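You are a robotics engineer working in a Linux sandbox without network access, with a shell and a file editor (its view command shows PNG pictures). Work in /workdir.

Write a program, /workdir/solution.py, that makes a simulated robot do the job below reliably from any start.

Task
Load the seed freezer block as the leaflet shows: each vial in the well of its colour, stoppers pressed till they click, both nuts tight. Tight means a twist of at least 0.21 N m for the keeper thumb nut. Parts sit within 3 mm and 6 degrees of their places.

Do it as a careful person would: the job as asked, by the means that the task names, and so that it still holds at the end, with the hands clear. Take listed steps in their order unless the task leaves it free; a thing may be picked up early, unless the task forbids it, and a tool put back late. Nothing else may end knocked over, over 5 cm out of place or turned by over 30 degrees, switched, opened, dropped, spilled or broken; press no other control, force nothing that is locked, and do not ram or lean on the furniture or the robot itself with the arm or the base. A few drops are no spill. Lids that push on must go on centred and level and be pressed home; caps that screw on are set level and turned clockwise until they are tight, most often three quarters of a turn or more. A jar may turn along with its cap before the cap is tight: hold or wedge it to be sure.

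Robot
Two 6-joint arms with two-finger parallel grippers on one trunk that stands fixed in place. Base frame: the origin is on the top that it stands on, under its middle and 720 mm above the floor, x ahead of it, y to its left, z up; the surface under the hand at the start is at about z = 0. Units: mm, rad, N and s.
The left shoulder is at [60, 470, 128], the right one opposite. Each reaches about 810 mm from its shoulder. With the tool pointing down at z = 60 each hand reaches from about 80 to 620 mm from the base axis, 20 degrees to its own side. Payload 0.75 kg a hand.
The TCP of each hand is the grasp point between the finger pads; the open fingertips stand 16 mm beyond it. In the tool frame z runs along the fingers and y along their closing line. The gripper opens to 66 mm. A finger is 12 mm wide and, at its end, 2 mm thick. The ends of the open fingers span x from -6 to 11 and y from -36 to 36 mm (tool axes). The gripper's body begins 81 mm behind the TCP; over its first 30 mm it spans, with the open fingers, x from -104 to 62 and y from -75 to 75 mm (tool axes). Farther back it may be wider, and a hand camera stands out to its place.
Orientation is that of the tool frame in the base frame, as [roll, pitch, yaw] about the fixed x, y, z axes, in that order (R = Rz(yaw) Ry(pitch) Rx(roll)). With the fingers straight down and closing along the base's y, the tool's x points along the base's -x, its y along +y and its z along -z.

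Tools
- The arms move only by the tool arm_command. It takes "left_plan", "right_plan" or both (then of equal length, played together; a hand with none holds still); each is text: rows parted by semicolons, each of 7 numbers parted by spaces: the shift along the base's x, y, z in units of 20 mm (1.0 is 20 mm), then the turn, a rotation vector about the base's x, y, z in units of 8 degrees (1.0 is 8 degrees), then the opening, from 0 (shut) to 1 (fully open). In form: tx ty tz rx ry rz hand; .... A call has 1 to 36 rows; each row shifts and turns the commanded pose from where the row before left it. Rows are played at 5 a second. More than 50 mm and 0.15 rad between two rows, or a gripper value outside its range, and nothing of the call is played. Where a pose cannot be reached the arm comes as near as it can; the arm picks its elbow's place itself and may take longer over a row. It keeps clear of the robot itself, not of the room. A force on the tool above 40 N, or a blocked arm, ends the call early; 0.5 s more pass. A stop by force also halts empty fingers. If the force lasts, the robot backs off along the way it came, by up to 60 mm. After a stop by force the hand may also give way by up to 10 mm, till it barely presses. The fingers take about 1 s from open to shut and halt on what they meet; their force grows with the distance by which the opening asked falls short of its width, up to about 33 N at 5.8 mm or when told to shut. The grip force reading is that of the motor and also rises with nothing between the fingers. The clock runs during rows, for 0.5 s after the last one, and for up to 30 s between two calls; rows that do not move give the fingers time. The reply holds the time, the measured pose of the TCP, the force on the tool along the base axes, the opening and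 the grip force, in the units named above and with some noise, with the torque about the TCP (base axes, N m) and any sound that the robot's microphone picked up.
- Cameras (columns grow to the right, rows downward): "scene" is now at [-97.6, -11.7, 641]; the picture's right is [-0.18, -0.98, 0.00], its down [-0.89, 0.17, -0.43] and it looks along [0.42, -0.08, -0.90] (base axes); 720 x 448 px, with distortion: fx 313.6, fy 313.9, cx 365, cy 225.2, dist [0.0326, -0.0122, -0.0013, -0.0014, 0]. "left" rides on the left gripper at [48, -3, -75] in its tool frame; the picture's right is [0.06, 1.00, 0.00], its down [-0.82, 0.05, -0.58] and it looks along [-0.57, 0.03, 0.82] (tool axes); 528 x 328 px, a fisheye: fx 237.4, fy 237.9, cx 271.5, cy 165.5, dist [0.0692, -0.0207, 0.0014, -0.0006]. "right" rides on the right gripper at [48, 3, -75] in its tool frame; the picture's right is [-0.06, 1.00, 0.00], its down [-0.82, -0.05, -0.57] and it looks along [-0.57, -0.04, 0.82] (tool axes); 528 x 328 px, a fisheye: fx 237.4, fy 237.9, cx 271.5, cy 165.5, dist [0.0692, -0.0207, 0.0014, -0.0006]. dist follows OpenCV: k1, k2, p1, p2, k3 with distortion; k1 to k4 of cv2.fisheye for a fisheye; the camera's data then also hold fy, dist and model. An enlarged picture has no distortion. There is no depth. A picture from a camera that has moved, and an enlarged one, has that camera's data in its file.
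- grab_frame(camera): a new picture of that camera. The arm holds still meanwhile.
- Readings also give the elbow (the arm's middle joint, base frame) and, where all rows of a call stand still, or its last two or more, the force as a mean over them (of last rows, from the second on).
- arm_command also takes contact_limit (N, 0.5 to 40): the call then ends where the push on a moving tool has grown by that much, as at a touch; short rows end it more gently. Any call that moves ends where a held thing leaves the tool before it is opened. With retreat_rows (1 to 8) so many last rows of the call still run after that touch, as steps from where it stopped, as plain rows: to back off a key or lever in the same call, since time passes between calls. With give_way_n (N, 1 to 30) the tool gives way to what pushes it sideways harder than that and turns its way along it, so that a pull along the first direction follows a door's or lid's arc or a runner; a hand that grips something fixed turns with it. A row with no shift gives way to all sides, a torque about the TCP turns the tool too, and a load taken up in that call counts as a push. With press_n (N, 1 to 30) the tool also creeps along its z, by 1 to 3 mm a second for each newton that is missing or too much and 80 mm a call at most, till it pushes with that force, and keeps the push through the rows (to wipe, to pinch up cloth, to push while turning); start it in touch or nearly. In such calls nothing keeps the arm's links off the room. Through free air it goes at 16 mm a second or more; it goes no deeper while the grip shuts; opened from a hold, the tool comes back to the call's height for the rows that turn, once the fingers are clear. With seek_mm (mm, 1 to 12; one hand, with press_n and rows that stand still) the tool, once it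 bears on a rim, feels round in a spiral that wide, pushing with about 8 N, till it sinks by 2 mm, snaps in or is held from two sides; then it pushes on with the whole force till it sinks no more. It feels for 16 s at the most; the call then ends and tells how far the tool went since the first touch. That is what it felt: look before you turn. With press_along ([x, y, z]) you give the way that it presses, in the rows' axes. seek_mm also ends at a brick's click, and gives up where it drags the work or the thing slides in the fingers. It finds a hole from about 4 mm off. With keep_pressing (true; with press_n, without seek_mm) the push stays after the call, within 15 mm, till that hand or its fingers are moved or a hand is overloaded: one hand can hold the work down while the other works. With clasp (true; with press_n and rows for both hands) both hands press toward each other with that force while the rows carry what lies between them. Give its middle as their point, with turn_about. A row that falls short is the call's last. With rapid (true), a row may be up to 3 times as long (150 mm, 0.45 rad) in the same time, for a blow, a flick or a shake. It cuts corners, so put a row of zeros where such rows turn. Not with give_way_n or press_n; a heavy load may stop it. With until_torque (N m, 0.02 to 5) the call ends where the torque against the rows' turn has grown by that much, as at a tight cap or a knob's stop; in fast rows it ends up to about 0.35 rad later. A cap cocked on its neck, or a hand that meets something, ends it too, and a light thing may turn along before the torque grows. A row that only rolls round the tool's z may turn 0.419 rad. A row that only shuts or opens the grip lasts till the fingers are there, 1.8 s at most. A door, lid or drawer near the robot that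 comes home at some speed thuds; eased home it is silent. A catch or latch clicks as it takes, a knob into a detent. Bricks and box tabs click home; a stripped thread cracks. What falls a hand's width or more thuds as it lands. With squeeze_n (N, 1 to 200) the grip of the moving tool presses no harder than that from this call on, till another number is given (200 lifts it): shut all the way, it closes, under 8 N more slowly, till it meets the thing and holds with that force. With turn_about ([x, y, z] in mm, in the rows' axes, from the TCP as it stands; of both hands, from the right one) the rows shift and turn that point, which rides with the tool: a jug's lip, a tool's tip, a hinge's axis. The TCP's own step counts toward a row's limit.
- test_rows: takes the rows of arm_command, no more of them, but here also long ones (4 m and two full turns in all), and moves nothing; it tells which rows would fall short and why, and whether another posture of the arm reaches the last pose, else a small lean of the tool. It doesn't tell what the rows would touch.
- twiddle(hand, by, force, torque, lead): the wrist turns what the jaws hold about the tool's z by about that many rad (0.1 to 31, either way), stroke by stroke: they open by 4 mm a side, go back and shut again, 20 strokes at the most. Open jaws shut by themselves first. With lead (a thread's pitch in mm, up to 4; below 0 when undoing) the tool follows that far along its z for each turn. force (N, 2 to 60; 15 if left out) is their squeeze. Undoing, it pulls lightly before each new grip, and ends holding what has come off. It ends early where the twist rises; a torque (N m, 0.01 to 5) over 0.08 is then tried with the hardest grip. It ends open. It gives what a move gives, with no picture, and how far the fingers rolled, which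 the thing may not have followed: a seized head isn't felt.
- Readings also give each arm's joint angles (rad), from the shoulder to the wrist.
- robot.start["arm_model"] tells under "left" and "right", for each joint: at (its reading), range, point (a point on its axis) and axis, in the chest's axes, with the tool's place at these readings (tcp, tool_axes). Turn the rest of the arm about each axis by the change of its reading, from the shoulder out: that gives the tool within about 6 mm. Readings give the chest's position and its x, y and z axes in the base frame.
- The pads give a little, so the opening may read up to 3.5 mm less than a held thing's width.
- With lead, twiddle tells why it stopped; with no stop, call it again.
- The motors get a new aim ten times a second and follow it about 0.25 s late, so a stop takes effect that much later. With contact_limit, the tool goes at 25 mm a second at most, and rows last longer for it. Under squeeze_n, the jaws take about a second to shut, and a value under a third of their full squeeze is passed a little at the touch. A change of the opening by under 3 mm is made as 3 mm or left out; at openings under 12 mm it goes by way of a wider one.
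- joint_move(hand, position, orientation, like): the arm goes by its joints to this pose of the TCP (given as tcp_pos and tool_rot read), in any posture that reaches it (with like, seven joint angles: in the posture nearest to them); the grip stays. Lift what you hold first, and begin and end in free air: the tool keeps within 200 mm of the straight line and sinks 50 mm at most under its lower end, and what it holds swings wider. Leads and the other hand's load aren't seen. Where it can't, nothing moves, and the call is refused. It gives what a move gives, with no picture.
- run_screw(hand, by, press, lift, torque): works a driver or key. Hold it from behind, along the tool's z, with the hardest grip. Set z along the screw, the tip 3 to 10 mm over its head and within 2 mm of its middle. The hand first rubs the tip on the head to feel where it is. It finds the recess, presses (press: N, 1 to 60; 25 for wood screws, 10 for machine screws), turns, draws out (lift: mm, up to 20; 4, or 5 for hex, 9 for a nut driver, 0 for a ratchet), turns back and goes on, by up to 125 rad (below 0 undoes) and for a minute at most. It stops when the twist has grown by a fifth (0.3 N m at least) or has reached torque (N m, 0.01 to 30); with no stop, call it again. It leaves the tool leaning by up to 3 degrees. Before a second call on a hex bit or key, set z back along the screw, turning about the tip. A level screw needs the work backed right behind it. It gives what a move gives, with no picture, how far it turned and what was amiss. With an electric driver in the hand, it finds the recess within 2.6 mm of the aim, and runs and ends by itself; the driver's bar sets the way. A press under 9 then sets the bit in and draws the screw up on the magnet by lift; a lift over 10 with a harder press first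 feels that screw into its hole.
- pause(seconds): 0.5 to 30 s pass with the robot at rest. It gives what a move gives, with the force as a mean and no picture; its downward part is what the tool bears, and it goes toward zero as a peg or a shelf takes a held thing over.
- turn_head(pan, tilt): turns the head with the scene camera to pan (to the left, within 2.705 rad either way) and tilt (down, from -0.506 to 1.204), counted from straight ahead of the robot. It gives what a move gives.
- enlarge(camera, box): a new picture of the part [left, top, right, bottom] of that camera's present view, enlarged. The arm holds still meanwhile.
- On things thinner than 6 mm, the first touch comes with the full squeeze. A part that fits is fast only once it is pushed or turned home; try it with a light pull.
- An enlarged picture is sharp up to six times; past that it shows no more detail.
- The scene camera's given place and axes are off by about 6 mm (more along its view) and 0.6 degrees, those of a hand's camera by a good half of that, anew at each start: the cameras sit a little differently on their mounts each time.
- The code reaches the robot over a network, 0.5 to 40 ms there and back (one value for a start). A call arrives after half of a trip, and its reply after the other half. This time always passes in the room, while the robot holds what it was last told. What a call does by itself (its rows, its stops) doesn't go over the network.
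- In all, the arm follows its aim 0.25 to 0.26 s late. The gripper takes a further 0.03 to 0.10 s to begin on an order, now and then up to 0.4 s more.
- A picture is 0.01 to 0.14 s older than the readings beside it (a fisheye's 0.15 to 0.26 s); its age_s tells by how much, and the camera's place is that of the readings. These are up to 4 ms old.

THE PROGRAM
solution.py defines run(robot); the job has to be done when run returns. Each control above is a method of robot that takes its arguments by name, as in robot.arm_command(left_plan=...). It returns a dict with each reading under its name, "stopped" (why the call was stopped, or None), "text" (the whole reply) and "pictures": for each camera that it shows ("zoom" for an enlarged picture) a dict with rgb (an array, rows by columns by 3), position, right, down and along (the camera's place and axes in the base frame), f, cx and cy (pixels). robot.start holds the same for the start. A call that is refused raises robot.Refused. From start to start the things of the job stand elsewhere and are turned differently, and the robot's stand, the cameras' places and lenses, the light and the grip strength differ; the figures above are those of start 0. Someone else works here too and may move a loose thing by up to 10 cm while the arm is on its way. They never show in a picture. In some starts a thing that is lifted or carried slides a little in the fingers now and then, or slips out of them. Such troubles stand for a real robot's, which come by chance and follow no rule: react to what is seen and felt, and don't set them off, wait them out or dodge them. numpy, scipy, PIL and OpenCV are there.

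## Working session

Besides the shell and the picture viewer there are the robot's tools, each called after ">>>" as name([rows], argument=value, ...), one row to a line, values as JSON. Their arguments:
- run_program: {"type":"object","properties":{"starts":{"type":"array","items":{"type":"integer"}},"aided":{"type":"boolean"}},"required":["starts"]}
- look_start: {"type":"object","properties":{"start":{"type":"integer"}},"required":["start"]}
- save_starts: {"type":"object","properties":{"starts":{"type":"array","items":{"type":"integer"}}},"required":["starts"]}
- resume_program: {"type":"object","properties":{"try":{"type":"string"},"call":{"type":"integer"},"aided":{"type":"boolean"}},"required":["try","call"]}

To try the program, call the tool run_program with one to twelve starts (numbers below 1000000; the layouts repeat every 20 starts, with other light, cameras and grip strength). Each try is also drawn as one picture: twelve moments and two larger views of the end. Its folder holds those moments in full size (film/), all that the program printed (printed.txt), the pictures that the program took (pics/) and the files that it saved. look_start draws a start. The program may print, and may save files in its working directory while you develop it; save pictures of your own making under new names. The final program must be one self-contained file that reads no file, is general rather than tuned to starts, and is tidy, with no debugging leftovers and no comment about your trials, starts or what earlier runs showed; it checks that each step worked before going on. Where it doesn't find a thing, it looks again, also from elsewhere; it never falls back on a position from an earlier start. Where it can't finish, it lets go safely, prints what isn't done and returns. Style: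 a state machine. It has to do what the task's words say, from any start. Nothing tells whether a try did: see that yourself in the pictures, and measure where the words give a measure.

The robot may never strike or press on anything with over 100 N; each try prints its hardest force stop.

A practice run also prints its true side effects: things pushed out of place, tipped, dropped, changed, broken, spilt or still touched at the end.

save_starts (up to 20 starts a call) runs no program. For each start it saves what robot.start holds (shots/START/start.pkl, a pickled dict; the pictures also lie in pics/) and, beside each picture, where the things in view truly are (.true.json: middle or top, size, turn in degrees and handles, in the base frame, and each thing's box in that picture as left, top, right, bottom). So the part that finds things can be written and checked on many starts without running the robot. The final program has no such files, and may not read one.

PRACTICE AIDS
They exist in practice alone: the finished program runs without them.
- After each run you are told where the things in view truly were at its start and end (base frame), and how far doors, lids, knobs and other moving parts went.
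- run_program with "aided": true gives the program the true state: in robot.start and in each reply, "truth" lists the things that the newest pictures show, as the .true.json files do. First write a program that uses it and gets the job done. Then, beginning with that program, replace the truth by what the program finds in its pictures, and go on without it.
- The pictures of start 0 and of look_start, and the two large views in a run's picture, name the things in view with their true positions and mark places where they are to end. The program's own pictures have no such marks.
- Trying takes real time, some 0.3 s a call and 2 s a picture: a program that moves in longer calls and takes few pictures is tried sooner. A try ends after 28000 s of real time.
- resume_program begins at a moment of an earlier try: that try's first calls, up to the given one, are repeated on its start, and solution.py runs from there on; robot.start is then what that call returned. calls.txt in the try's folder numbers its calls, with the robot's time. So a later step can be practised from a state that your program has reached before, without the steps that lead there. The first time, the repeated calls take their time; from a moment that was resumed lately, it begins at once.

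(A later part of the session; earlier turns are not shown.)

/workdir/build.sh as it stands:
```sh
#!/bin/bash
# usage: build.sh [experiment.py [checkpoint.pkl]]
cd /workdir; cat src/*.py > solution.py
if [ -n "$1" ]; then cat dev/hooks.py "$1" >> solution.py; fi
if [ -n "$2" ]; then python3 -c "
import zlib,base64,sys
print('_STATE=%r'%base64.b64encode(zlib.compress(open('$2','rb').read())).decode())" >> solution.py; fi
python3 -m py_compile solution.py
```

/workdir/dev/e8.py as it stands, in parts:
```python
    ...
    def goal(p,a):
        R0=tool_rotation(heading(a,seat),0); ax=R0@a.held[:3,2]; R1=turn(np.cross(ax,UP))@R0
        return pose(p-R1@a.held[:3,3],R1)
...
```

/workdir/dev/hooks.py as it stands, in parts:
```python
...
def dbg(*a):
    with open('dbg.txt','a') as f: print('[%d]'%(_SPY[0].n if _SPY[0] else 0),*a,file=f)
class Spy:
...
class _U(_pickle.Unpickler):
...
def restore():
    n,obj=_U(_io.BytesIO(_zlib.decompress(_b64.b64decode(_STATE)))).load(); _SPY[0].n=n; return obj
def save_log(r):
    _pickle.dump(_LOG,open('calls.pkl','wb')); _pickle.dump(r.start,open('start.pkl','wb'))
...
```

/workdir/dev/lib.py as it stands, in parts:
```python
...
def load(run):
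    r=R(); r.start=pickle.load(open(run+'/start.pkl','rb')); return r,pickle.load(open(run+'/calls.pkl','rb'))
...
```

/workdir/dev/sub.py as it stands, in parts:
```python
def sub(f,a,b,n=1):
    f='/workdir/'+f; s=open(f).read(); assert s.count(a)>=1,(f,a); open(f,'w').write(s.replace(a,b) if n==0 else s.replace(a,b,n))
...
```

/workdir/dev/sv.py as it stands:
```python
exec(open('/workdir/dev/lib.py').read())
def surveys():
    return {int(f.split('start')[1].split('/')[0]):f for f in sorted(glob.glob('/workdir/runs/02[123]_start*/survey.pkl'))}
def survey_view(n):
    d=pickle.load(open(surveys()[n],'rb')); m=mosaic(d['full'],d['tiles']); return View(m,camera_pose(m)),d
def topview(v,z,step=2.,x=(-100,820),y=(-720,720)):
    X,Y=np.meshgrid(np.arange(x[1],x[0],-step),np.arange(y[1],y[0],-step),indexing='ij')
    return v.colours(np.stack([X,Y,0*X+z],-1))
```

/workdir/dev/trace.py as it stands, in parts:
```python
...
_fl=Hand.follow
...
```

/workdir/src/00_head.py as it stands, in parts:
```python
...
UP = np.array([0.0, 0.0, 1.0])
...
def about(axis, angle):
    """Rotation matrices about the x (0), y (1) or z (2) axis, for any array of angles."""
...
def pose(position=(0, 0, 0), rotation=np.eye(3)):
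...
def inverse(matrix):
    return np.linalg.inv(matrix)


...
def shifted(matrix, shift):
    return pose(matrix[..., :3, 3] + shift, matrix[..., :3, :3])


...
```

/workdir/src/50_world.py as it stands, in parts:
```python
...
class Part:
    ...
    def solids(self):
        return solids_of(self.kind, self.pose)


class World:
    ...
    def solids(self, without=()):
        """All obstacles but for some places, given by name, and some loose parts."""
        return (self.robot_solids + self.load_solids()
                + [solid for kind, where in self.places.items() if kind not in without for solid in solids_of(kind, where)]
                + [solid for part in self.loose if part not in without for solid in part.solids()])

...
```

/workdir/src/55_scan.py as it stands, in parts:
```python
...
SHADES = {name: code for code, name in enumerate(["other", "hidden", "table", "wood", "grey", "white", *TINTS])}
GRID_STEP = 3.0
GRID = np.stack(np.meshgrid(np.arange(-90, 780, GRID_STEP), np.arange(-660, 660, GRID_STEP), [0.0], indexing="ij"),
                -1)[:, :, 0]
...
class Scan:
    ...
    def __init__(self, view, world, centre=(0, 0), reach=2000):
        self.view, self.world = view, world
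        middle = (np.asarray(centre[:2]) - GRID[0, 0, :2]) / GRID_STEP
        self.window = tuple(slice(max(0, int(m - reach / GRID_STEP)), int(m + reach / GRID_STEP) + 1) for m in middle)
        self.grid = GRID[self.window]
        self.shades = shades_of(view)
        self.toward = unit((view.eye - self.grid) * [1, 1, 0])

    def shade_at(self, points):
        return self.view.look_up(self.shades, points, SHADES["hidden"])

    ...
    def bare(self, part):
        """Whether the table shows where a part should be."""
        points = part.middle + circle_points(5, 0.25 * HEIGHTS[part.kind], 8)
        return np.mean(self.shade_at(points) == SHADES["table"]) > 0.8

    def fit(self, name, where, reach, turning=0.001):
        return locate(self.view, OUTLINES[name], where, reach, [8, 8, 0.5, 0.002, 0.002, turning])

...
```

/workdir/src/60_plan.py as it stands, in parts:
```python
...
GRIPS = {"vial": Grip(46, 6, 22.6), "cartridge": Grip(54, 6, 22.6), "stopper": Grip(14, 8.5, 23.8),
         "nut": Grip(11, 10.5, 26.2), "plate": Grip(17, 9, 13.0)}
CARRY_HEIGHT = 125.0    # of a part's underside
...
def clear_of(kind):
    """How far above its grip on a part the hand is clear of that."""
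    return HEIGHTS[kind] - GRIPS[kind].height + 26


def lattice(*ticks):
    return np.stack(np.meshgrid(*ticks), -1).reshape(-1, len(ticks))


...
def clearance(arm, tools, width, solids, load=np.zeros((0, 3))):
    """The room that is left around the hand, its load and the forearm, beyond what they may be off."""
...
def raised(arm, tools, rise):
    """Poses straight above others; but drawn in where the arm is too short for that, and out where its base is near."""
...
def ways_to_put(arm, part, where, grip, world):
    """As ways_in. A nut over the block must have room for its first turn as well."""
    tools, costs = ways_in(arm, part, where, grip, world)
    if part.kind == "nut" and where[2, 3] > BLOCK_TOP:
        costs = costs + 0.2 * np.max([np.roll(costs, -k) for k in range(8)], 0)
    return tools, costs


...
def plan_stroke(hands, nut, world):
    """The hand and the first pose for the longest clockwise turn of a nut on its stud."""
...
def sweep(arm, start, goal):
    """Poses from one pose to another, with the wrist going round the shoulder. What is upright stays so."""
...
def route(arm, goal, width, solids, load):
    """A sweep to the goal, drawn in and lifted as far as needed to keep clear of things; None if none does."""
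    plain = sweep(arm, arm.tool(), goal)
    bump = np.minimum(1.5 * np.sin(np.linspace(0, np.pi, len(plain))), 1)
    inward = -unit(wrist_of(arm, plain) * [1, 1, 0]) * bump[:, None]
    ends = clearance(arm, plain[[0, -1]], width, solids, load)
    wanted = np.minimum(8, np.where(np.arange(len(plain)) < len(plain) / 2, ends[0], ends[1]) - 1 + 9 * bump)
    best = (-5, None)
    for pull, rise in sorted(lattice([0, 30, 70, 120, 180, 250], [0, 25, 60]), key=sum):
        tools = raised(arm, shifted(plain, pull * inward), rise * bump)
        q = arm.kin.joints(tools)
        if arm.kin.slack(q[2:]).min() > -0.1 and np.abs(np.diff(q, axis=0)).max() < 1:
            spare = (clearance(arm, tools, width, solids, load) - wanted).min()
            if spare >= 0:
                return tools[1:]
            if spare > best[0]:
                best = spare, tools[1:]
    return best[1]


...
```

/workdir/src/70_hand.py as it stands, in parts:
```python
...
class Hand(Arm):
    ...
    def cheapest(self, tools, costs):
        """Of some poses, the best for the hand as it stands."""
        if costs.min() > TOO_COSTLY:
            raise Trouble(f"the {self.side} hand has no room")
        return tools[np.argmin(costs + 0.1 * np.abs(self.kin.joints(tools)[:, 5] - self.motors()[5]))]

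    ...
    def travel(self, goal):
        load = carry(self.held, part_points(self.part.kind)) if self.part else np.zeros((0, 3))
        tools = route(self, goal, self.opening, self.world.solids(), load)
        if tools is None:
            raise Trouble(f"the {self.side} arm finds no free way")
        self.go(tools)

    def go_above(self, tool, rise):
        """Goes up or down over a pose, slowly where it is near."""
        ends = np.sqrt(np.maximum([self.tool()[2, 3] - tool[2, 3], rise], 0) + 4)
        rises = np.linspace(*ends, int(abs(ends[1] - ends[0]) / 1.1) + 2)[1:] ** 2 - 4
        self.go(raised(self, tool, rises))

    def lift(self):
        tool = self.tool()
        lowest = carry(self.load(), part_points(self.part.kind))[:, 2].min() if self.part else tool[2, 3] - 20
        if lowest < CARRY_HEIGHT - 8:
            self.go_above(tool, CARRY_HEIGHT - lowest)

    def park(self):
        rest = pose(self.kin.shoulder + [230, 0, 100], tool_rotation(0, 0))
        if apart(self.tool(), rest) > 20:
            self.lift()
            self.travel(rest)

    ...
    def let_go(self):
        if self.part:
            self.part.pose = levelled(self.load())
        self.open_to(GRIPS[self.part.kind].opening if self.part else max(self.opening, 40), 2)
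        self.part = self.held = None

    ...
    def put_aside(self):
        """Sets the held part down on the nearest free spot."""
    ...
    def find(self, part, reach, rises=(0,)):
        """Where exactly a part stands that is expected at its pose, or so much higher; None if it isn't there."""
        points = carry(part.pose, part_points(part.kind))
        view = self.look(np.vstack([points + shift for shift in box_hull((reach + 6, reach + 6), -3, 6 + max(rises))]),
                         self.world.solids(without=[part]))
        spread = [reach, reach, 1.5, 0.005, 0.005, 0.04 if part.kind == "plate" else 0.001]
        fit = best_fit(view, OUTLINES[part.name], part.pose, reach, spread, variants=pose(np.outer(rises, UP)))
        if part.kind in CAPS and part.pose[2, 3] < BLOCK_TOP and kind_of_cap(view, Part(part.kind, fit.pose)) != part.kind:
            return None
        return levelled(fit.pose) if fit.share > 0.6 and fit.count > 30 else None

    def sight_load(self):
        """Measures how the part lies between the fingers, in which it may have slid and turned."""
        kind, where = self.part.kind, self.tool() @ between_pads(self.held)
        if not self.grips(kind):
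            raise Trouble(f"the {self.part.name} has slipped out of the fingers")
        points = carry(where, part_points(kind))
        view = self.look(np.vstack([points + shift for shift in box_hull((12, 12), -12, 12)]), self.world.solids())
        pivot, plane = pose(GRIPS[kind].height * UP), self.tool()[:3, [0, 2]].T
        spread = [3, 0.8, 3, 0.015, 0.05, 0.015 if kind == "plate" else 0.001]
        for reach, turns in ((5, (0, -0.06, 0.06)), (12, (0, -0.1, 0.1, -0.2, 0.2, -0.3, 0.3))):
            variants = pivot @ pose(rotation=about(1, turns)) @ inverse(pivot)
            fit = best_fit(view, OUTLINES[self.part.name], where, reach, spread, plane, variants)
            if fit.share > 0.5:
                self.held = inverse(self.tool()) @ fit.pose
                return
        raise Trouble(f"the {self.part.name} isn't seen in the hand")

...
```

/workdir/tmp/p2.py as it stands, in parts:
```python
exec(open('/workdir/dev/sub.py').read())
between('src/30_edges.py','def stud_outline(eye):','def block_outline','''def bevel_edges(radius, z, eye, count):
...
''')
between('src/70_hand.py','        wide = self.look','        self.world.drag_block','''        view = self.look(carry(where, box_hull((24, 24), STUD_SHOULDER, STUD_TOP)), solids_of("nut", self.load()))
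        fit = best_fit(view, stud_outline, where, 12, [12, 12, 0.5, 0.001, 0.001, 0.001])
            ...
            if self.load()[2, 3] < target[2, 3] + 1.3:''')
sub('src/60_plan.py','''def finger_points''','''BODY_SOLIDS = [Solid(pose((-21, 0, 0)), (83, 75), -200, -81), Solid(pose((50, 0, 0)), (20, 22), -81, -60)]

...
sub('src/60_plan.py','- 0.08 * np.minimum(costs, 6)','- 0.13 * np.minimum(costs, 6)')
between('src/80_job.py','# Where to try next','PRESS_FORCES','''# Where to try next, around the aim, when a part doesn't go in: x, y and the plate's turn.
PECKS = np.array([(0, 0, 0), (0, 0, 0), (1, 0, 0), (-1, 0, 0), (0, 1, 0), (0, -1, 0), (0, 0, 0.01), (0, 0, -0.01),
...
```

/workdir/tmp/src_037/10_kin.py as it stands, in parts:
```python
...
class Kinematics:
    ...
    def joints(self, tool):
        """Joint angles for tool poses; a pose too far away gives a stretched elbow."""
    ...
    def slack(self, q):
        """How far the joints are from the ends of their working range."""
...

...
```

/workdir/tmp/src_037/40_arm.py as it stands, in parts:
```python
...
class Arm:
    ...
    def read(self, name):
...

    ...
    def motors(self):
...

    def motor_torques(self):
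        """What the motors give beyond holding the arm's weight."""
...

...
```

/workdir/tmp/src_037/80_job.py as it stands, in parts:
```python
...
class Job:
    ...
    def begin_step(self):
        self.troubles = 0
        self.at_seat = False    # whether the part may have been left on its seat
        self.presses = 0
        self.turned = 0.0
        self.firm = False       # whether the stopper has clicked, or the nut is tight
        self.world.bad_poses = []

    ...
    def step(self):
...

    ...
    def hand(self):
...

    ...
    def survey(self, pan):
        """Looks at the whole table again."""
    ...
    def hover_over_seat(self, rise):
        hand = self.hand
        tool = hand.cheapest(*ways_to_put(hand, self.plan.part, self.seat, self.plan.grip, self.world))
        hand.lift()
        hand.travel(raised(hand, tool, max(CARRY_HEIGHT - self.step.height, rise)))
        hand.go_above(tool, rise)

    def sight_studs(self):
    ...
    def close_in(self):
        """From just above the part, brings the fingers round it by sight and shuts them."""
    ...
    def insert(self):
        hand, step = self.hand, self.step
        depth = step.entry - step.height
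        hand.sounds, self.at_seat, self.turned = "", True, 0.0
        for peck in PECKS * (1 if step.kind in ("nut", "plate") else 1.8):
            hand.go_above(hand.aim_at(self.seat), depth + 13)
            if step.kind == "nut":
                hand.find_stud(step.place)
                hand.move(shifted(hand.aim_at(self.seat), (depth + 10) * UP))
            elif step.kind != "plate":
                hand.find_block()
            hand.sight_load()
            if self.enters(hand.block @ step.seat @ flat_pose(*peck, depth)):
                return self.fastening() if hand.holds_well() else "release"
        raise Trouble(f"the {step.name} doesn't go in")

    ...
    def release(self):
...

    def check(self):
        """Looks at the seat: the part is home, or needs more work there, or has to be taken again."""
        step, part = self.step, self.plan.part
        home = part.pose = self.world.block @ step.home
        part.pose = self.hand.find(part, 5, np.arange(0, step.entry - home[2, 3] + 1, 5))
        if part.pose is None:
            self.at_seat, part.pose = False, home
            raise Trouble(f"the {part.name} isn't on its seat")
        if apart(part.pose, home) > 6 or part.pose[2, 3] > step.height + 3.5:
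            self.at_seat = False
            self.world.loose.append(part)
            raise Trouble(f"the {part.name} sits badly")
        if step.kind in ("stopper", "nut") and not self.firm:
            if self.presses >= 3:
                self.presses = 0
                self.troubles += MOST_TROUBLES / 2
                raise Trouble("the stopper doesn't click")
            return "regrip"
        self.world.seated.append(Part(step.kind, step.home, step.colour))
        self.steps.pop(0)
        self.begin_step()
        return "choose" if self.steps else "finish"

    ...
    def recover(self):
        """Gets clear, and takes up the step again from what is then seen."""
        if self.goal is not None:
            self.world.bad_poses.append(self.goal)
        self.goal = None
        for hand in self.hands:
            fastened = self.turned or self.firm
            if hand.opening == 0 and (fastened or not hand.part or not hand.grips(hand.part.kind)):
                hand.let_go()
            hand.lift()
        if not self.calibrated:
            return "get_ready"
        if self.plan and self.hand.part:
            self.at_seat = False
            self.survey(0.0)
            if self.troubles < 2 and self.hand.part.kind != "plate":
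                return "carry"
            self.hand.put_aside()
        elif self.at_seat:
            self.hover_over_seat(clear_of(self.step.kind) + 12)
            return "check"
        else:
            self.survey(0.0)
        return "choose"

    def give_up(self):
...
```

```bash
cd /workdir && grep -h -i -A1 "tighten" runs/039_start*/dbg.txt | head -80
```

```text
[659] == tighten the first nut t=996 cpu 56 real 1063
[660]   push 0.0 1 miss [-0.2   0.03  0.04] load [ 416.5  -149.62   89.09] F [-1.4, -3.0, 0.5] tq 0.29 q6 -0.73 
--
[786] == tighten the second nut t=1272 cpu 61 real 1392
[787]   push 0.0 1 miss [0.17 0.04 0.01] load [408.68  73.86  88.44] F [4.8, -5.5, 1.8] tq 0.34 q6 0.66 
--
[652] == tighten the first nut t=959 cpu 55 real 1054
[653]   push 0.0 1 miss [0.07 0.08 0.  ] load [387.82  87.17  89.52] F [-3.7, 3.3, -1.9] tq 0.32 q6 -0.11 
--
[821] == tighten the second nut t=1297 cpu 64 real 1461
[822]   push 0.0 1 miss [-0.03  0.01  0.01] load [ 363.72 -135.46   89.37] F [1.0, 2.0, 1.0] tq 0.30 q6 -0.47 
--
[667] == tighten the first nut t=976 cpu 58 real 1057
[668]   push 0.0 1 miss [ 0.07 -0.04  0.  ] load [140.54  84.12  89.5 ] F [0.7, -3.1, 4.6] tq 0.33 q6 -0.38 
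--
[804] == tighten the second nut t=1285 cpu 66 real 1404
[805]   push 0.0 1 miss [-0.14  0.13  0.04] load [ 160.94 -138.93   89.62] F [-1.0, 0.7, 0.4] tq 0.41 q6 0.86 
--
[638] == tighten the first nut t=970 cpu 55 real 1029
[639]   push 0.0 1 miss [-0.07  0.09  0.01] load [ 348.07 -184.89   89.43] F [4.1, 3.4, 0.6] tq 0.42 q6 0.14 
--
[758] == tighten the second nut t=1245 cpu 62 real 1340
[759]   push 0.0 1 miss [0.08 0.08 0.  ] load [273.84  26.68  88.09] F [0.6, -2.7, 0.0] tq 0.43 q6 0.53 
--
[1004] == tighten the first nut t=1389 cpu 73 real 1514
[1004] == regrip the first nut t=1389 cpu 73 real 1514
--
[1014] == tighten the first nut t=1403 cpu 74 real 1528
[1015]   push 0.0 1 miss [-0.09  0.14 -0.25] load [489.78  66.39  88.94] F [18.5, -22.9, 0.2] tq 0.25 q6 -0.90 
--
[1129] == tighten the second nut t=1677 cpu 80 real 1825
[1130]   push 0.0 1 miss [0.07 0.07 0.01] load [266.57  91.16  89.69] F [-0.4, -0.5, -0.2] tq 0.30 q6 -0.33 
--
[664] == tighten the first nut t=973 cpu 57 real 1034
[665]   push 0.0 1 miss [-0.02  0.02  0.02] load [384.04  65.51  89.49] F [-0.9, -1.9, -0.6] tq 0.28 q6 0.46 
--
[804] == tighten the second nut t=1291 cpu 65 real 1428
[805]   push 0.0 1 miss [-0.07  0.08 -0.11] load [ 481.74 -134.97   90.79] F [16.3, 14.0, 7.4] tq 0.23 q6 1.10 
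--
[634] == tighten the first nut t=928 cpu 52 real 1009
[635]   push 0.0 1 miss [-0.1   0.02  0.01] load [ 240.07 -112.72   89.26] F [1.0, 0.6, 0.1] tq 0.30 q6 -0.26 
--
[752] == tighten the second nut t=1205 cpu 59 real 1333
[753]   push 0.0 1 miss [-0.    0.07  0.11] load [152.16  93.54  89.59] F [-0.7, 3.5, 0.6] tq 0.35 q6 0.45 
--
[685] == tighten the first nut t=1032 cpu 57 real 1109
[686]   push 0.0 1 miss [0.01 0.05 0.  ] load [ 417.42 -149.75   88.84] F [4.3, 3.4, 2.2] tq 0.36 q6 -0.34 
--
[804] == tighten the second nut t=1299 cpu 63 real 1405
[805]   push 0.0 1 miss [ 0.05  0.09 -0.01] load [409.57  74.9   88.69] F [0.9, -1.5, 1.3] tq 0.28 q6 -0.35 
--
[713] == tighten the first nut t=1036 cpu 59 real 1165
[714]   push 0.0 1 miss [ 0.07  0.01 -0.09] load [387.05  83.95  89.73] F [4.2, -5.6, 2.4] tq 0.20 q6 0.31 
--
[847] == tighten the second nut t=1346 cpu 67 real 1509
[848]   push 0.0 1 miss [-0.08  0.08 -0.  ] load [ 380.5  -139.01   89.27] F [5.5, 4.7, 2.5] tq 0.35 q6 0.05 
--
[654] == tighten the first nut t=951 cpu 55 real 1045
[655]   push 0.0 1 miss [-0.    0.05 -0.01] load [276.82 167.08  89.25] F [2.3, -1.6, 1.6] tq 0.23 q6 0.15 
--
[789] == tighten the second nut t=1236 cpu 64 real 1385
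[790]   push 0.0 1 miss [-0.03 -0.01 -0.  ] load [261.67 -55.92  88.81] F [1.0, 0.0, 1.0] tq 0.29 q6 0.83 
--
[599] == tighten the first nut t=910 cpu 53 real 1001
[600]   push 0.0 1 miss [ 0.08  0.09 -0.09] load [329.33 242.15  89.01] F [5.4, -5.8, 5.6] tq 0.21 q6 0.79 
--
[724] == tighten the second nut t=1192 cpu 60 real 1342
[725]   push 0.0 1 miss [ 0.06 -0.08  0.  ] load [326.12  18.25  89.39] F [-8.2, 11.5, -7.2] tq 0.44 q6 1.30 
```

```bash
cd /workdir && cp -r src tmp/src_039 && cat > tmp/e.py <<'EOF'
exec(open('/workdir/dev/sub.py').read())
sub('src/70_hand.py',"if fit.share > 0.6 and fit.count > 30 else None","if fit.share > 0.45 and fit.count > 30 else None")
sub('src/70_hand.py',"            if fit.share > 0.5:\n                self.held","            if fit.share > (0.55 if reach < 10 else 0.45):\n                self.held")
# window
sub('src/55_scan.py',"""        self.view, self.world = view, world
        middle = (np.asarray(centre[:2]) - GRID[0, 0, :2]) / GRID_STEP
""","""        self.view, self.world, self.centre, self.reach = view, world, np.asarray(centre[:2]), reach
        middle = (self.centre - GRID[0, 0, :2]) / GRID_STEP
""")
sub('src/55_scan.py',"""        return np.mean(self.shade_at(points) == SHADES["table"]) > 0.8
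""","""        searched = np.abs(part.middle[:2] - self.centre).max() < self.reach - 15
        return searched and np.mean(self.shade_at(points) == SHADES["table"]) > 0.8
""")
# several looks at the seat
sub('src/80_job.py',"        self.at_seat = False    # whether the part may have been left on its seat\n","        self.looks_due = 0      # at the seat, while the part may have been left there\n")
sub('src/80_job.py',"""        hand = self.hand
        tool = hand.cheapest(*ways_to_put(hand, self.plan.part, self.seat, self.plan.grip, self.world))
        hand.lift()
        hand.travel(raised(hand, tool, max(CARRY_HEIGHT - self.step.height, rise)))
        hand.go_above(tool, rise)
""","""        hand = self.hand
        self.goal = hand.cheapest(*ways_to_put(hand, self.plan.part, self.seat, self.plan.grip, self.world))
        hand.lift()
        hand.travel(raised(hand, self.goal, max(CARRY_HEIGHT - self.step.height, rise)))
        hand.go_above(self.goal, rise)
""")
sub('src/80_job.py','hand.sounds, self.at_seat, self.turned = "", True, 0.0','hand.sounds, self.looks_due, self.turned = "", 3, 0.0')
sub('src/80_job.py',"            self.at_seat, part.pose = False, home\n","            self.looks_due, part.pose = self.looks_due - 1, home\n")
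sub('src/80_job.py',"            self.at_seat = False\n            self.world.loose.append(part)","            self.looks_due = 0\n            self.world.loose.append(part)")
sub('src/80_job.py',"""        if self.plan and self.hand.part:
            self.at_seat = False
            self.survey(0.0)
            if self.troubles < 2 and self.hand.part.kind != "plate":
                return "carry"
            self.hand.put_aside()
        elif self.at_seat:
            self.hover_over_seat(clear_of(self.step.kind) + 12)
            return "check"
        else:
            self.survey(0.0)
        return "choose"
""","""        self.survey(0.0)
        if self.plan and self.hand.part:
            self.looks_due = 0
            if self.troubles < 2 and self.hand.part.kind != "plate":
                return "carry"
            self.hand.put_aside()
        elif self.looks_due:
            self.hover_over_seat(clear_of(self.step.kind) + 12)
            return "check"
        return "choose"
""")
EOF
python3 tmp/e.py && grep -n "at_seat" src/*.py; grep -n -B12 -A6 "no free way" runs/039_start58/dbg.txt | cut -c1-200; ls runs/039_start58/ck_* | head -80 | xargs -n1 basename | tr '\n' ' '
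```

```text
301-[412]   push -6.0 2 miss [0.01 0.5  3.23] load [120.41  39.83  64.87] F [-0.8, -14.0, 9.2] tq 0.01 q6 -0.78 
302-[413]   load stopper chg [-0.32 -0.07  0.43 -0.22  0.31] grip pt [1.92 0.03 5.67] lean 0.6 z 65.3 0.95 165 w 24.1
303-[413] == press the red vial's stopper t=542 cpu 38 real 554
304-[414]   press 6 F [1.3, 8.3, 12.3] at [120.65  39.51  65.3 ] 
305-[415]   press 10 F [1.4, 9.5, 22.9] at [120.48  39.51  63.94] snap
306-[416]   push 0.0 1 miss [0.  0.1 0.1] load [120.48  39.61  64.04] F [0.1, 5.0, 6.6] tq -0.00 q6 -0.78 snap
307-[416] == release the red vial's stopper t=546 cpu 38 real 558
308-[418] == check the red vial's stopper t=548 cpu 38 real 560
309-[419]   find stopper off [-0.98  0.23 -0.08  0.  ] at [120.73  39.9   64.42] 0.92 160 truth [167.  42.  74.] 0 
310-[419] == choose the blue vial's stopper t=548 cpu 39 real 561
311-[419]   plan right 0.8 tilt 0.00 [  66.87 -303.75    9.67] 
312-[419] == approach the blue vial's stopper t=548 cpu 39 real 561
313:[420] TROUBLE the right arm finds no free way
314-[420] == recover the blue vial's stopper t=550 cpu 39 real 563
315-[432]   scan 6 -> 6  
316-[432] == choose the blue vial's stopper t=559 cpu 42 real 577
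317-[432]   plan right 1.0 tilt 0.15 [379.83 -39.42   9.54] 
318-[432] == approach the blue vial's stopper t=559 cpu 42 real 577
319-[434]   scan 6 -> 6  
ck_choose_114.pkl ck_choose_144.pkl ck_choose_180.pkl ck_choose_206.pkl ck_choose_235.pkl ck_choose_263.pkl ck_choose_293.pkl ck_choose_329.pkl ck_choose_358.pkl ck_choose_384.pkl ck_choose_419.pkl ck_choose_432.pkl ck_choose_464.pkl ck_choose_48.pkl ck_choose_494.pkl ck_choose_528.pkl ck_choose_556.pkl ck_choose_676.pkl ck_choose_697.pkl ck_choose_81.pkl ck_grasp_118.pkl ck_grasp_148.pkl ck_grasp_183.pkl ck_grasp_209.pkl ck_grasp_238.pkl ck_grasp_266.pkl ck_grasp_297.pkl ck_grasp_332.pkl ck_grasp_361.pkl ck_grasp_387.pkl ck_grasp_434.pkl ck_grasp_467.pkl ck_grasp_497.pkl ck_grasp_50.pkl ck_grasp_534.pkl ck_grasp_560.pkl ck_grasp_679.pkl ck_grasp_700.pkl ck_grasp_85.pkl ck_insert_129.pkl ck_insert_170.pkl ck_insert_192.pkl ck_insert_220.pkl ck_insert_248.pkl ck_insert_278.pkl ck_insert_311.pkl ck_insert_345.pkl ck_insert_371.pkl ck_insert_397.pkl ck_insert_445.pkl ck_insert_477.pkl ck_insert_509.pkl ck_insert_544.pkl ck_insert_571.pkl ck_insert_62.pkl ck_insert_711.pkl ck_insert_99.pkl ck_recover_420.pkl ck_regrip_586.pkl ck_regrip_601.pkl ck_regrip_612.pkl ck_regrip_623.pkl ck_regrip_634.pkl ck_regrip_645.pkl ck_regrip_657.pkl ck_regrip_725.pkl ck_regrip_737.pkl ck_regrip_748.pkl ck_regrip_759.pkl ck_regrip_770.pkl ck_regrip_781.pkl ck_regrip_792.pkl 
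```

```bash
cd /workdir && cat dev/lib.py dev/t8.py
```

```text
import sys,pickle,glob,json
exec(''.join(open(f).read() for f in sorted(glob.glob('/workdir/src/*.py'))))
np.set_printoptions(precision=2, suppress=True, linewidth=190)
class R: pass
def load(run):
    r=R(); r.start=pickle.load(open(run+'/start.pkl','rb')); return r,pickle.load(open(run+'/calls.pkl','rb'))
def picture(path):
    p=json.load(open(path.replace('.png','.json'))); p['rgb']=cv2.imread(path)[...,::-1].copy(); return p
def draw(view,pts,img,col=(255,0,0),k=1):
    for u in view.pixels(pts): cv2.circle(img,tuple(int(x) for x in ((u+.5)*k-.5)*16),8,col,-1,cv2.LINE_AA,4)
def save(name,img): cv2.imwrite('/workdir/tmp/'+name+'.png',np.clip(img,0,255).astype(np.uint8)[...,::-1])
def sheet(imgs,cols):
    h=max(i.shape[0] for i in imgs); w=max(i.shape[1] for i in imgs); rows=(len(imgs)+cols-1)//cols
    S=np.zeros((h*rows,w*cols,3),np.uint8)
    for n,i in enumerate(imgs): S[n//cols*h:n//cols*h+i.shape[0],n%cols*w:n%cols*w+i.shape[1]]=np.clip(i,0,255)
    return S
exec(open('/workdir/dev/sv.py').read())
import time
def load_world(n):
    d=pickle.load(open('/workdir/shots/%d/start.pkl'%(n%20),'rb')); r=R(); r.start=d; arms=[Arm(r,s) for s in('left','right')]; w=World(arms)
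    w.table,w.places,L=pickle.load(open('/workdir/tmp/world_%d.pkl'%n,'rb')); w.loose=[Part(k,flat_pose(*P[:2,3],yaw_of(P),P[2,3]),c) for k,P,c in L]; return arms,w
def tilt_of(g): return np.arctan2(g[0,2],-g[2,2])
def info(a,tools,costs,width,solids):
    T=tools[costs.argmin()]; q=a.kin.joints(T); return T,'c%.1f e%.2f cl%.0f'%(costs.min(),q[2],clearance(a,T[None],width,solids)[0])
if __name__=='__main__':
  for n in [int(a) for a in sys.argv[1:]] or sorted(surveys()):
    arms,w=load_world(n); t0=time.time(); out=[]; steps=list(STEPS)
    print('==',n,'calib',[len(calibration_poses(a,w,8,np.random.default_rng(0))) for a in arms])
    while steps:
        st=steps[0]; seat=w.block@st.seat; part=w.nearest(st.name,seat[:3,3])[0]; pl=plan_clearing(arms,steps,w) or plan_step(arms,part,seat,w); part=pl.part
        if pl.hand is None: print('  NO PLAN',st.words,part.middle); w.loose.remove(part); steps.pop(0); continue
        a=pl.hand; tgt=seat if pl.spot is None else pl.spot; so=w.solids(without=[part]); g=GRIPS[part.kind]
        T1,i1=info(a,*ways_to_take(a,part,pl.grip,w),g.opening,so); T2,i2=info(a,*ways_to_put(a,part,tgt,pl.grip,w),g.opening,so)
        H1=raised(a,T1,CARRY_HEIGHT-part.pose[2,3]); H2=raised(a,T2,CARRY_HEIGHT-tgt[2,3]); a.tool=lambda H1=H1:H1
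        rt=route(a,H2,g.width,so,carry(inverse(pl.grip),part_points(part.kind)))
        if pl.cost>7 or pl.spot is not None or rt is None: print('  %-28s %s %.1f tilt %.2f take %s put %s'%(st.words,a.side,pl.cost,tilt_of(pl.grip),i1,i2),part.middle[:2].round(),'' if pl.spot is None else 'RELAY %s'%pl.spot[:2,3],'NO ROUTE' if rt is None else '')
        if pl.spot is not None: part.pose=pl.spot; continue
        if st.kind=='nut':
            part.pose=seat; h,T=plan_stroke(arms,part,w); G=inverse(seat)@T; tools,c=ways_in(h,part,seat,G,w); print('  stroke',h.side,'tilt %.2f'%np.arccos(-T[2,2]),'len %.1f'%(np.cumprod(c<6).sum()*.131))
        w.loose.remove(part); w.seated.append(Part(st.kind,st.home,st.colour)); steps.pop(0)
    print('  %.0fs'%(time.time()-t0))
```

```bash
cd /workdir && cat > dev/ck.py <<'EOF'
exec(open('/workdir/dev/lib.py').read()); exec(open('/workdir/dev/hooks.py').read())
def loadck(path):
    n,obj=_U(open(path,'rb')).load(); return obj
EOF
cat > tmp/t.py <<'EOF'
exec(open('/workdir/dev/ck.py').read())
j=loadck('runs/039_start58/ck_recover_420.pkl')
h=j.hand; goal=raised(h,j.goal,CARRY_HEIGHT); so=j.world.solids()
print(h.tool()[:3,3],h.motors(),goal[:3,3],h.kin.joints(goal))
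plain=sweep(h,h.tool(),goal)
q=h.kin.joints(plain); print(np.c_[plain[:,:3,3],q,h.kin.slack(q),clearance(h,plain,66,so)])
EOF
python3 tmp/t.py
```

```text
[119.56  41.58 145.6 ] [ 1.48  0.78  0.8  -0.06  1.55 -0.78] [  65.91 -301.44  147.67] [ 1.54 -0.42  2.19 -0.    1.37 -0.43]
[[ 119.56   41.58  145.6     1.45    0.78    0.8     0.      1.56   -0.72    0.35   29.72]
 [ 118.67   37.88  145.63    1.46    0.76    0.83    0.      1.55   -0.72    0.38   26.79]
 [ 116.09   26.92  145.69    1.46    0.71    0.91    0.      1.52   -0.71    0.46   18.71]
 [ 112.04    9.16  145.8     1.46    0.64    1.02    0.      1.47   -0.7     0.57    6.21]
 [ 106.84  -14.65  145.95    1.47    0.55    1.16    0.      1.42   -0.68    0.7    -9.13]
 [ 100.93  -43.5   146.12    1.47    0.45    1.31    0.      1.38   -0.65    0.73  -24.24]
 [  94.73  -76.14  146.32    1.48    0.34    1.46    0.      1.33   -0.62    0.72  -12.13]
 [  88.65 -111.16  146.53    1.49    0.23    1.61    0.      1.3    -0.59    0.71   14.37]
 [  83.04 -147.05  146.74    1.5     0.12    1.74    0.      1.28   -0.56    0.7    31.48]
 [  78.14 -182.22  146.96    1.51    0.      1.86    0.      1.27   -0.53    0.69   31.48]
 [  74.09 -215.11  147.15    1.52   -0.11    1.97    0.      1.28   -0.5     0.68   31.48]
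 [  70.93 -244.29  147.33    1.52   -0.21    2.05    0.      1.3    -0.48    0.68   31.48]
 [  68.62 -268.44  147.47    1.53   -0.3     2.11   -0.      1.32   -0.46    0.67   31.48]
 [  67.07 -286.49  147.58    1.53   -0.36    2.16   -0.      1.35   -0.44    0.64   31.48]
 [  66.19 -297.66  147.65    1.53   -0.41    2.18   -0.      1.36   -0.43    0.62   31.48]
 [  65.91 -301.44  147.67    1.54   -0.42    2.19   -0.      1.37   -0.43    0.61   31.48]]
```

```bash
cd /workdir && cat > tmp/e.py <<'EOF'
exec(open('/workdir/dev/sub.py').read())
sub('src/60_plan.py','''"""A sweep to the goal, drawn in and lifted as far as needed to keep clear of things; None if none does."""''','''"""A sweep to the goal, drawn in, swung ahead and lifted as far as needed to keep clear; None if none does."""''')
sub('src/60_plan.py','''    for pull, rise in sorted(lattice([0, 30, 70, 120, 180, 250], [0, 25, 60]), key=sum):
        tools = raised(arm, shifted(plain, pull * inward), rise * bump)
''','''    for pull, ahead, rise in sorted(lattice([0, 30, 70, 120, 180, 250], [0, 80, 150], [0, 25, 60]), key=sum):
        tools = raised(arm, shifted(plain, pull * inward + np.outer(bump, (ahead, 0, 0))), rise * bump)
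''')
sub('src/70_hand.py','''        for reach, turns in ((5, (0, -0.06, 0.06)), (12, (0, -0.1, 0.1, -0.2, 0.2, -0.3, 0.3))):
''','''        for reach, turns, least in ((5, (0, -0.06, 0.06), 0.55), (12, np.linspace(-0.3, 0.3, 7), 0.45)):
''')
sub('src/70_hand.py',"fit.share > (0.55 if reach < 10 else 0.45)","fit.share > least")
EOF
python3 tmp/e.py; cat >> tmp/t.py <<'EOF'
r=route(h,goal,66,so,np.zeros((0,3))); print(np.c_[r[:,:3,3],clearance(h,r,66,so)])
EOF
python3 tmp/t.py | tail -16
cat > dev/tw.py <<'EOF'
import sys,re,pickle,numpy as np
from scipy.spatial.transform import Rotation as Ro
for run in sys.argv[1:]:
    txt=open(run+'/dbg.txt').read(); C={c[0]:c for c in pickle.load(open(run+'/calls.pkl','rb'))}
    for s in re.split(r'\n(?=\[\d+\] == )',txt):
        if '== tighten' in s[:30]:
            ns=[int(x) for x in re.findall(r'\[(\d+)\]   push',s)]
            if not ns: continue
            c=C[ns[-1]]; side='left' if 'left_plan' in c[2] else 'right'
            Rm=Ro.from_euler('xyz',c[3][side+'_tool_rot']).as_matrix()
            print(run[-11:],ns[-1],side,'tilt %.2f'%np.arccos(-Rm[2,2]),' '.join(re.findall(r'tq (\S+)',s)))
EOF
python3 dev/tw.py runs/037_* runs/039_*
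```

```text
 [  65.91 -301.44  147.67    1.54   -0.42    2.19   -0.      1.37   -0.43    0.61   31.48]]
[[ 143.62   37.88  145.63   31.48]
 [ 164.9    26.92  145.69   31.48]
 [ 182.57    9.16  145.8    31.48]
 [ 186.84  -14.65  145.95   31.48]
 [ 180.93  -43.5   146.12   31.48]
 [ 174.73  -76.14  146.32   31.48]
 [ 168.65 -111.16  146.53   31.31]
 [ 163.04 -147.05  146.74   31.48]
 [ 158.14 -182.22  146.96   31.48]
 [ 154.09 -215.11  147.15   31.48]
 [ 150.93 -244.29  147.33   31.48]
 [ 139.16 -268.44  147.47   31.48]
 [ 115.88 -286.49  147.58   31.48]
 [  91.14 -297.66  147.65   31.48]
 [  65.91 -301.44  147.67   31.48]]
037_start41 617 left tilt 0.03 0.28 0.33 0.34 0.44 0.37 0.43 0.49
037_start41 741 right tilt 0.02 0.29 0.36 0.40 0.37 0.32 0.36 0.32 0.21 0.18 0.16 0.12 0.31 0.39 0.45
037_start42 824 left tilt 0.20 0.33 0.29 0.25 0.23 0.15 0.12 0.05 0.20 0.36 0.29 0.35 0.39 0.44
037_start42 945 left tilt 0.08 0.23 0.16 0.21 0.17 0.07 0.04 0.15 0.34 0.35 0.33 0.45 0.45
037_start43 640 left tilt 0.03 0.40 0.40
037_start43 750 right tilt 0.09 0.30 0.38 0.38 0.40 0.41
037_start44 811 left tilt 0.42 0.09 0.20 0.22 0.27 0.29 0.29 0.35 0.39
037_start44 931 left tilt 0.01 0.25 0.32 0.31 0.30 0.32 0.33 0.26 0.24 0.28 0.11 0.22 0.32 0.41 0.45
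037_start45 691 left tilt 0.05 0.32 0.24 0.25 0.26 0.15 0.15 0.05 0.17 0.24 0.34 0.38 0.41 0.40
037_start45 822 right tilt 0.05 0.27 0.28 0.36 0.41 0.42
037_start49 638 left tilt 0.06 0.21 0.26 0.26 0.38 0.34 0.44 0.47
037_start49 797 right tilt 0.03 0.13 0.14 0.11 0.24 0.23 0.30 0.34 0.33 0.39 0.39
037_start53 680 left tilt 0.04 0.28 0.37 0.43 0.46
037_start53 812 right tilt 0.01 0.31 0.30 0.35 0.34 0.28 0.22 0.21 0.16 0.13 0.08 0.22 0.33 0.35 0.40 0.40
037_start54 643 left tilt 0.07 0.31 0.47 0.43
037_start54 906 right tilt 0.44 0.21 0.34 0.34 0.43 0.37
037_start55 658 right tilt 0.03 0.26 0.29 0.35 0.36 0.38 0.46
037_start55 1050 left tilt 0.71 0.11 0.18 0.18 0.28 0.27 0.32 0.39
037_start56 632 left tilt 0.02 0.30 0.33 0.44 0.45
037_start56 750 right tilt 0.03 0.27 0.40 0.34 0.36 0.46 0.42
039_start50 671 right tilt 0.03 0.29 0.31 0.35 0.24 0.15 0.14 0.00 0.14 0.24 0.36 0.44 0.39
039_start50 792 left tilt 0.07 0.34 0.35 0.32 0.38 0.38 0.48
039_start52 665 left tilt 0.01 0.32 0.30 0.30 0.25 0.22 0.19 0.16 0.11 0.20 0.31 0.37 0.41 0.42
039_start52 827 right tilt 0.02 0.30 0.31 0.37 0.36 0.45 0.47
039_start58 673 left tilt 0.02 0.33 0.32 0.41 0.38 0.40 0.51
039_start58 811 right tilt 0.06 0.41 0.33 0.35 0.40 0.37 0.43 0.54
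039_start60 640 right tilt 0.02 0.42 0.38
039_start60 760 left tilt 0.11 0.43 0.51
039_start64 1018 left tilt 0.42 0.25 0.27 0.38 0.42
039_start64 1133 left tilt 0.01 0.30 0.37 0.38 0.41
039_start67 677 left tilt 0.07 0.28 0.29 0.27 0.22 0.13 0.17 0.15 0.15 0.26 0.33 0.37 0.40 0.42
039_start67 811 right tilt 0.04 0.23 0.25 0.27 0.33 0.32 0.38 0.44
039_start68 641 right tilt 0.03 0.30 0.26 0.34 0.38 0.38 0.46 0.47
039_start68 756 left tilt 0.05 0.35 0.35 0.44 0.41
039_start70 689 right tilt 0.03 0.36 0.36 0.42 0.43
039_start70 809 left tilt 0.08 0.28 0.29 0.34 0.41 0.42
039_start71 719 left tilt 0.04 0.20 0.27 0.33 0.34 0.38 0.38
039_start71 850 right tilt 0.04 0.35 0.43 0.39
039_start77 663 left tilt 0.04 0.23 0.31 0.27 0.33 0.40 0.32 0.37 0.51 0.51
039_start77 800 right tilt 0.05 0.29 0.26 0.27 0.17 0.17 0.06 0.16 0.24 0.29 0.40 0.45
039_start79 605 left tilt 0.03 0.21 0.37 0.32 0.35 0.40 0.43
039_start79 726 left tilt 0.03 0.44 0.51
```

```bash
cd /workdir && grep -n "== \(regrip\|tighten\|turn_nut\|release\)" runs/039_start52/dbg.txt | tail -22 | head -8; ls runs/039_start52/ck_regrip* | xargs -n1 basename | tr '\n' ' '; cat > dev/x_twist.py <<'EOF'
def _loosen(job):
    global TILTS
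    TILTS=(0.0,); part=job.plan.part
    job.plan.hand,goal=plan_stroke(job.hands,part,job.world); h=job.hand
    N=pose(part.pose[:3,3]); job.goal=N@pose(rotation=about(2,-1.6))@inverse(N)@goal
    job.park(but=h); h.opening=GRIPS['nut'].opening; h.travel(raised(h,job.goal,clear_of('nut'))); job.close_in()
    N=pose(h.load()[:3,3]); T=h.tool(); out=[]
    for a in np.arange(1,20)*0.04:
        _fl(h,[N@pose(rotation=about(2,a))@inverse(N)@T],0*UP); out.append(h.motor_torques()[5])
    dbg('LOOSEN',h.side,np.array(out))
    job.release()
def _cycle(job,tilt):
    global TILTS
    TILTS=(tilt,); job.firm=False; job.turned=0; st='regrip'
    while st!='release': st=getattr(job,st)()
    dbg('TIGHT',tilt,job.hand.side); job.release(); _loosen(job)
def run(robot):
    robot=Spy(robot)
    try:
        job=restore()
        for tilt in (0.0,0.62,0.42,0.72,0.0,0.62,0.52,0.72,0.42):
            try: _cycle(job,tilt)
            except Trouble as e: dbg('TROUBLE',e); job.hand.let_go(); job.hand.lift()
    except Exception: dbg(_tb.format_exc()); print(_tb.format_exc()[-600:])
    save_log(robot)
EOF
```

```text
459:[640] == turn_nut the first nut t=922 cpu 55 real 1003
461:[642] == regrip the first nut t=932 cpu 55 real 1027
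465:[651] == turn_nut the first nut t=954 cpu 55 real 1042
468:[652] == tighten the first nut t=959 cpu 55 real 1054
482:[665] == release the first nut t=971 cpu 56 real 1084
524:[724] == turn_nut the second nut t=1048 cpu 59 real 1162
526:[725] == regrip the second nut t=1055 cpu 59 real 1178
530:[734] == turn_nut the second nut t=1075 cpu 60 real 1191
ck_regrip_571.pkl ck_regrip_586.pkl ck_regrip_597.pkl ck_regrip_608.pkl ck_regrip_619.pkl ck_regrip_630.pkl ck_regrip_642.pkl ck_regrip_725.pkl ck_regrip_736.pkl ck_regrip_751.pkl ck_regrip_766.pkl ck_regrip_776.pkl ck_regrip_791.pkl ck_regrip_806.pkl 
```

```bash
cd /workdir && cat dev/trace.py dev/x_twist.py > tmp/x.py && ./build.sh tmp/x.py runs/039_start52/ck_regrip_642.pkl
```

```text
(no output)
```

>>> resume_program(try="039_start52", call=642, aided=true)

```text
start 52: the program ran to its end; ended at 1322 s after 350 calls; force stops 0; side effects: none; picture: runs/040_start52/film.png
truly, at the start (base frame, mm): seed freezer block middle [378.0, -23.0, 50.0], turned -96.0 degrees; seed vial middle [459.0, 322.0, 31.0], turned -106.0 degrees; seed vial middle [463.0, 167.0, 31.0], turned 41.0 degrees; seed vial middle [478.0, -124.0, 31.0], turned 83.0 degrees; seed vial middle [169.0, 92.0, 31.0], turned -142.0 degrees; seed vial middle [253.0, -127.0, 31.0], turned -77.0 degrees; seed vial middle [457.0, 224.0, 31.0], turned 146.0 degrees; seed vial middle [253.0, 141.0, 31.0], turned -70.0 degrees; silica gel cartridge middle [384.0, 412.0, 36.0], turned -82.0 degrees; keeper plate middle [521.0, -302.0, 12.0], turned -92.0 degrees; stopper middle [216.0, -376.0, 10.0], turned -9.0 degrees; stopper middle [429.0, -223.0, 10.0], turned 106.0 degrees; stopper middle [146.0, -27.0, 10.0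], turned 158.0 degrees; stopper middle [302.0, -301.0, 10.0], turned -102.0 degrees; stopper middle [508.0, -78.0, 10.0], turned 141.0 degrees; stopper middle [185.0, -131.0, 10.0], turned -84.0 degrees
truly, at the end (base frame, mm): seed freezer block middle [376.0, -22.0, 50.0], turned -95.0 degrees; seed vial middle [359.0, 49.0, 41.0], turned -50.0 degrees; seed vial middle [355.0, 3.0, 41.0], turned -24.0 degrees; seed vial middle [351.0, -42.0, 41.0], turned 85.0 degrees; seed vial middle [347.0, -88.0, 41.0], turned -79.0 degrees; seed vial middle [407.0, 45.0, 41.0], turned -83.0 degrees; seed vial middle [402.0, -1.0, 41.0], turned 73.0 degrees; seed vial middle [399.0, -47.0, 41.0], turned -88.0 degrees; silica gel cartridge middle [394.0, -93.0, 46.0], turned 3.0 degrees; keeper plate middle [376.0, -22.0, 96.0], turned -95.0 degrees; stopper middle [351.0, -42.0, 74.0], turned 14.0 degrees; stopper middle [402.0, -1.0, 74.0], turned 124.0 degrees; stopper middle [359.0, 49.0, 74.0], turned -178.0 degrees; stopper middle [355.0, 3.0, 74.0], turned -78.0 degrees; stopper middle [347.0, -88.0, 74.0], turned 137.0 degrees; stopper middle [399.0, -47.0, 74.0], turned -103.0 degrees
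```

```bash
cd /workdir; python3 - <<'EOF'
import re
t=open('runs/040_start52/dbg.txt').read()
for s in re.split(r'\n(?=\[\d+\] == )',t):
    if '== tighten' in s[:30]: print('  tighten',' '.join(re.findall(r'tq (\S+)',s)))
    for l in s.splitlines():
        if 'LOOSEN' in l or 'TIGHT' in l or 'TROUBLE' in l or 'Error' in l: print(l)
EOF
```

```text
  tighten 0.28 0.31 0.37 0.34 0.40 0.43
[659] TIGHT 0.0 left
[690] LOOSEN left [-0.36 -0.35 -0.3  -0.28 -0.24 -0.18 -0.14 -0.16 -0.11 -0.15 -0.09 -0.12 -0.09 -0.06 -0.05 -0.11 -0.06 -0.08 -0.06]
  tighten 0.01 0.00 0.12 0.19 0.11 0.33 0.31 0.42 0.20 0.22 0.12 0.03 0.06 0.08 0.01 0.04 -0.04 0.11 -0.09
[720] TIGHT 0.62 left
[751] LOOSEN left [-0.32 -0.32 -0.26 -0.23 -0.2  -0.12 -0.11 -0.22 -0.32 -0.42 -0.45 -0.47 -0.41 -0.33 -0.31 -0.28 -0.25 -0.24 -0.22]
  tighten 0.32 0.35 0.37 0.38
[768] TIGHT 0.42 left
[795] LOOSEN left [-0.39 -0.37 -0.36 -0.35 -0.27 -0.25 -0.19 -0.17 -0.11 -0.12 -0.14 -0.15 -0.07 -0.06 -0.03 -0.07 -0.12 -0.07 -0.05]
[797] TROUBLE neither hand has room to turn the nut
[797] TROUBLE neither hand has room to turn the nut
  tighten 0.26 0.29 0.35 0.32 0.44 0.45
[811] TIGHT 0.0 left
[838] LOOSEN left [-0.31 -0.37 -0.31 -0.28 -0.28 -0.22 -0.21 -0.12 -0.09 -0.04 -0.1  -0.09 -0.07 -0.06 -0.06 -0.09 -0.06 -0.03 -0.04]
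  tighten 0.24 0.19 0.15 0.15 0.23 0.22 0.28 0.11 0.10 0.12 -0.01 0.16 -0.09 -0.11 0.07 0.23 0.20 0.26 0.21
  tighten 0.41 0.52
[879] TIGHT 0.62 left
[909] LOOSEN left [-0.29 -0.24 -0.2  -0.19 -0.17 -0.1  -0.12 -0.28 -0.38 -0.52 -0.45 -0.45 -0.45 -0.39 -0.35 -0.4  -0.39 -0.29 -0.23]
  tighten 0.35 0.37
[922] TIGHT 0.52 left
[949] LOOSEN left [-0.41 -0.3  -0.39 -0.32 -0.23 -0.17 -0.18 -0.05 -0.11 -0.23 -0.33 -0.44 -0.46 -0.44 -0.36 -0.39 -0.3  -0.28 -0.27]
[951] TROUBLE neither hand has room to turn the nut
[951] TROUBLE neither hand has room to turn the nut
  tighten 0.34 0.41 0.37
[963] TIGHT 0.42 left
[990] LOOSEN left [-0.37 -0.37 -0.36 -0.28 -0.26 -0.24 -0.21 -0.16 -0.21 -0.14 -0.14 -0.08 -0.12 -0.14 -0.12 -0.11 -0.08 -0.05 -0.07]
```

```bash
cd /workdir; ./build.sh; python3 -m pyflakes solution.py 2>&1 | head; python3 - <<'EOF'
import ast,re,collections
s=open('/workdir/solution.py').read(); t=ast.parse(s)
names=[n.name for n in ast.walk(t) if isinstance(n,(ast.FunctionDef,ast.ClassDef))]+[x.id for n in ast.walk(t) if isinstance(n,ast.Assign) for x in n.targets if isinstance(x,ast.Name) and x.id.isupper()]
for n in set(names):
    if len(re.findall(r'\b'+n+r'\b',s))<2: print('unused',n)
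for a in set(re.findall(r'self\.(\w+)',s)):
    if len(re.findall(r'\.'+a+r'\b',s))<2 and a not in names: print('attr once',a)
for i,l in enumerate(s.splitlines(),1):
    if len(l)>120: print(i,len(l),l.strip()[:70])
EOF
```

```text
python3.13: No module named pyflakes
unused wrap
unused lean_of
83 124 + [Step("nut", None, stud, 94.7, STUD_TOP, f"the {which} nut") for whi
381 121 high = f * np.max([(np.array(tile["rgb"].shape[1::-1]) - [tile["cx"], 
459 125 return np.vstack([circle_edges(RING_RADIUS, BLOCK_TOP, 48, centre, col
474 121 bevel, sides = bevel_edges(2.7, STUD_TOP - 0.8, eye, 32), int(3 + 30 *
476 127 flanks(2.95, NUT_SEATED + 0.5, STUD_TOP - 1.5, eye, sides), near_arc(5
892 123 slopes.T @ slopes + np.eye(len(values)), slopes.T @ (misses.ravel() * 
1010 123 + [solid for kind, where in self.places.items() if kind not in without
1015 127 return sorted((part for part in self.loose if part.name == name), key=
1177 126 score, where = self.best_placing(border_probes(ndimage.uniform_filter(
1325 121 tips = [carry(solid.pose, solid.core * UP) for solid in solids if 0 < 
1538 123 slopes = np.stack([pose_vector(inverse(block) @ arm.true_camera(q, arm
1680 123 if part.kind in CAPS and part.pose[2, 3] < BLOCK_TOP and kind_of_cap(v
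1835 125 view, fit = hand.sight_block(rings_outline, 40 if len(sightings) < 3 e
```

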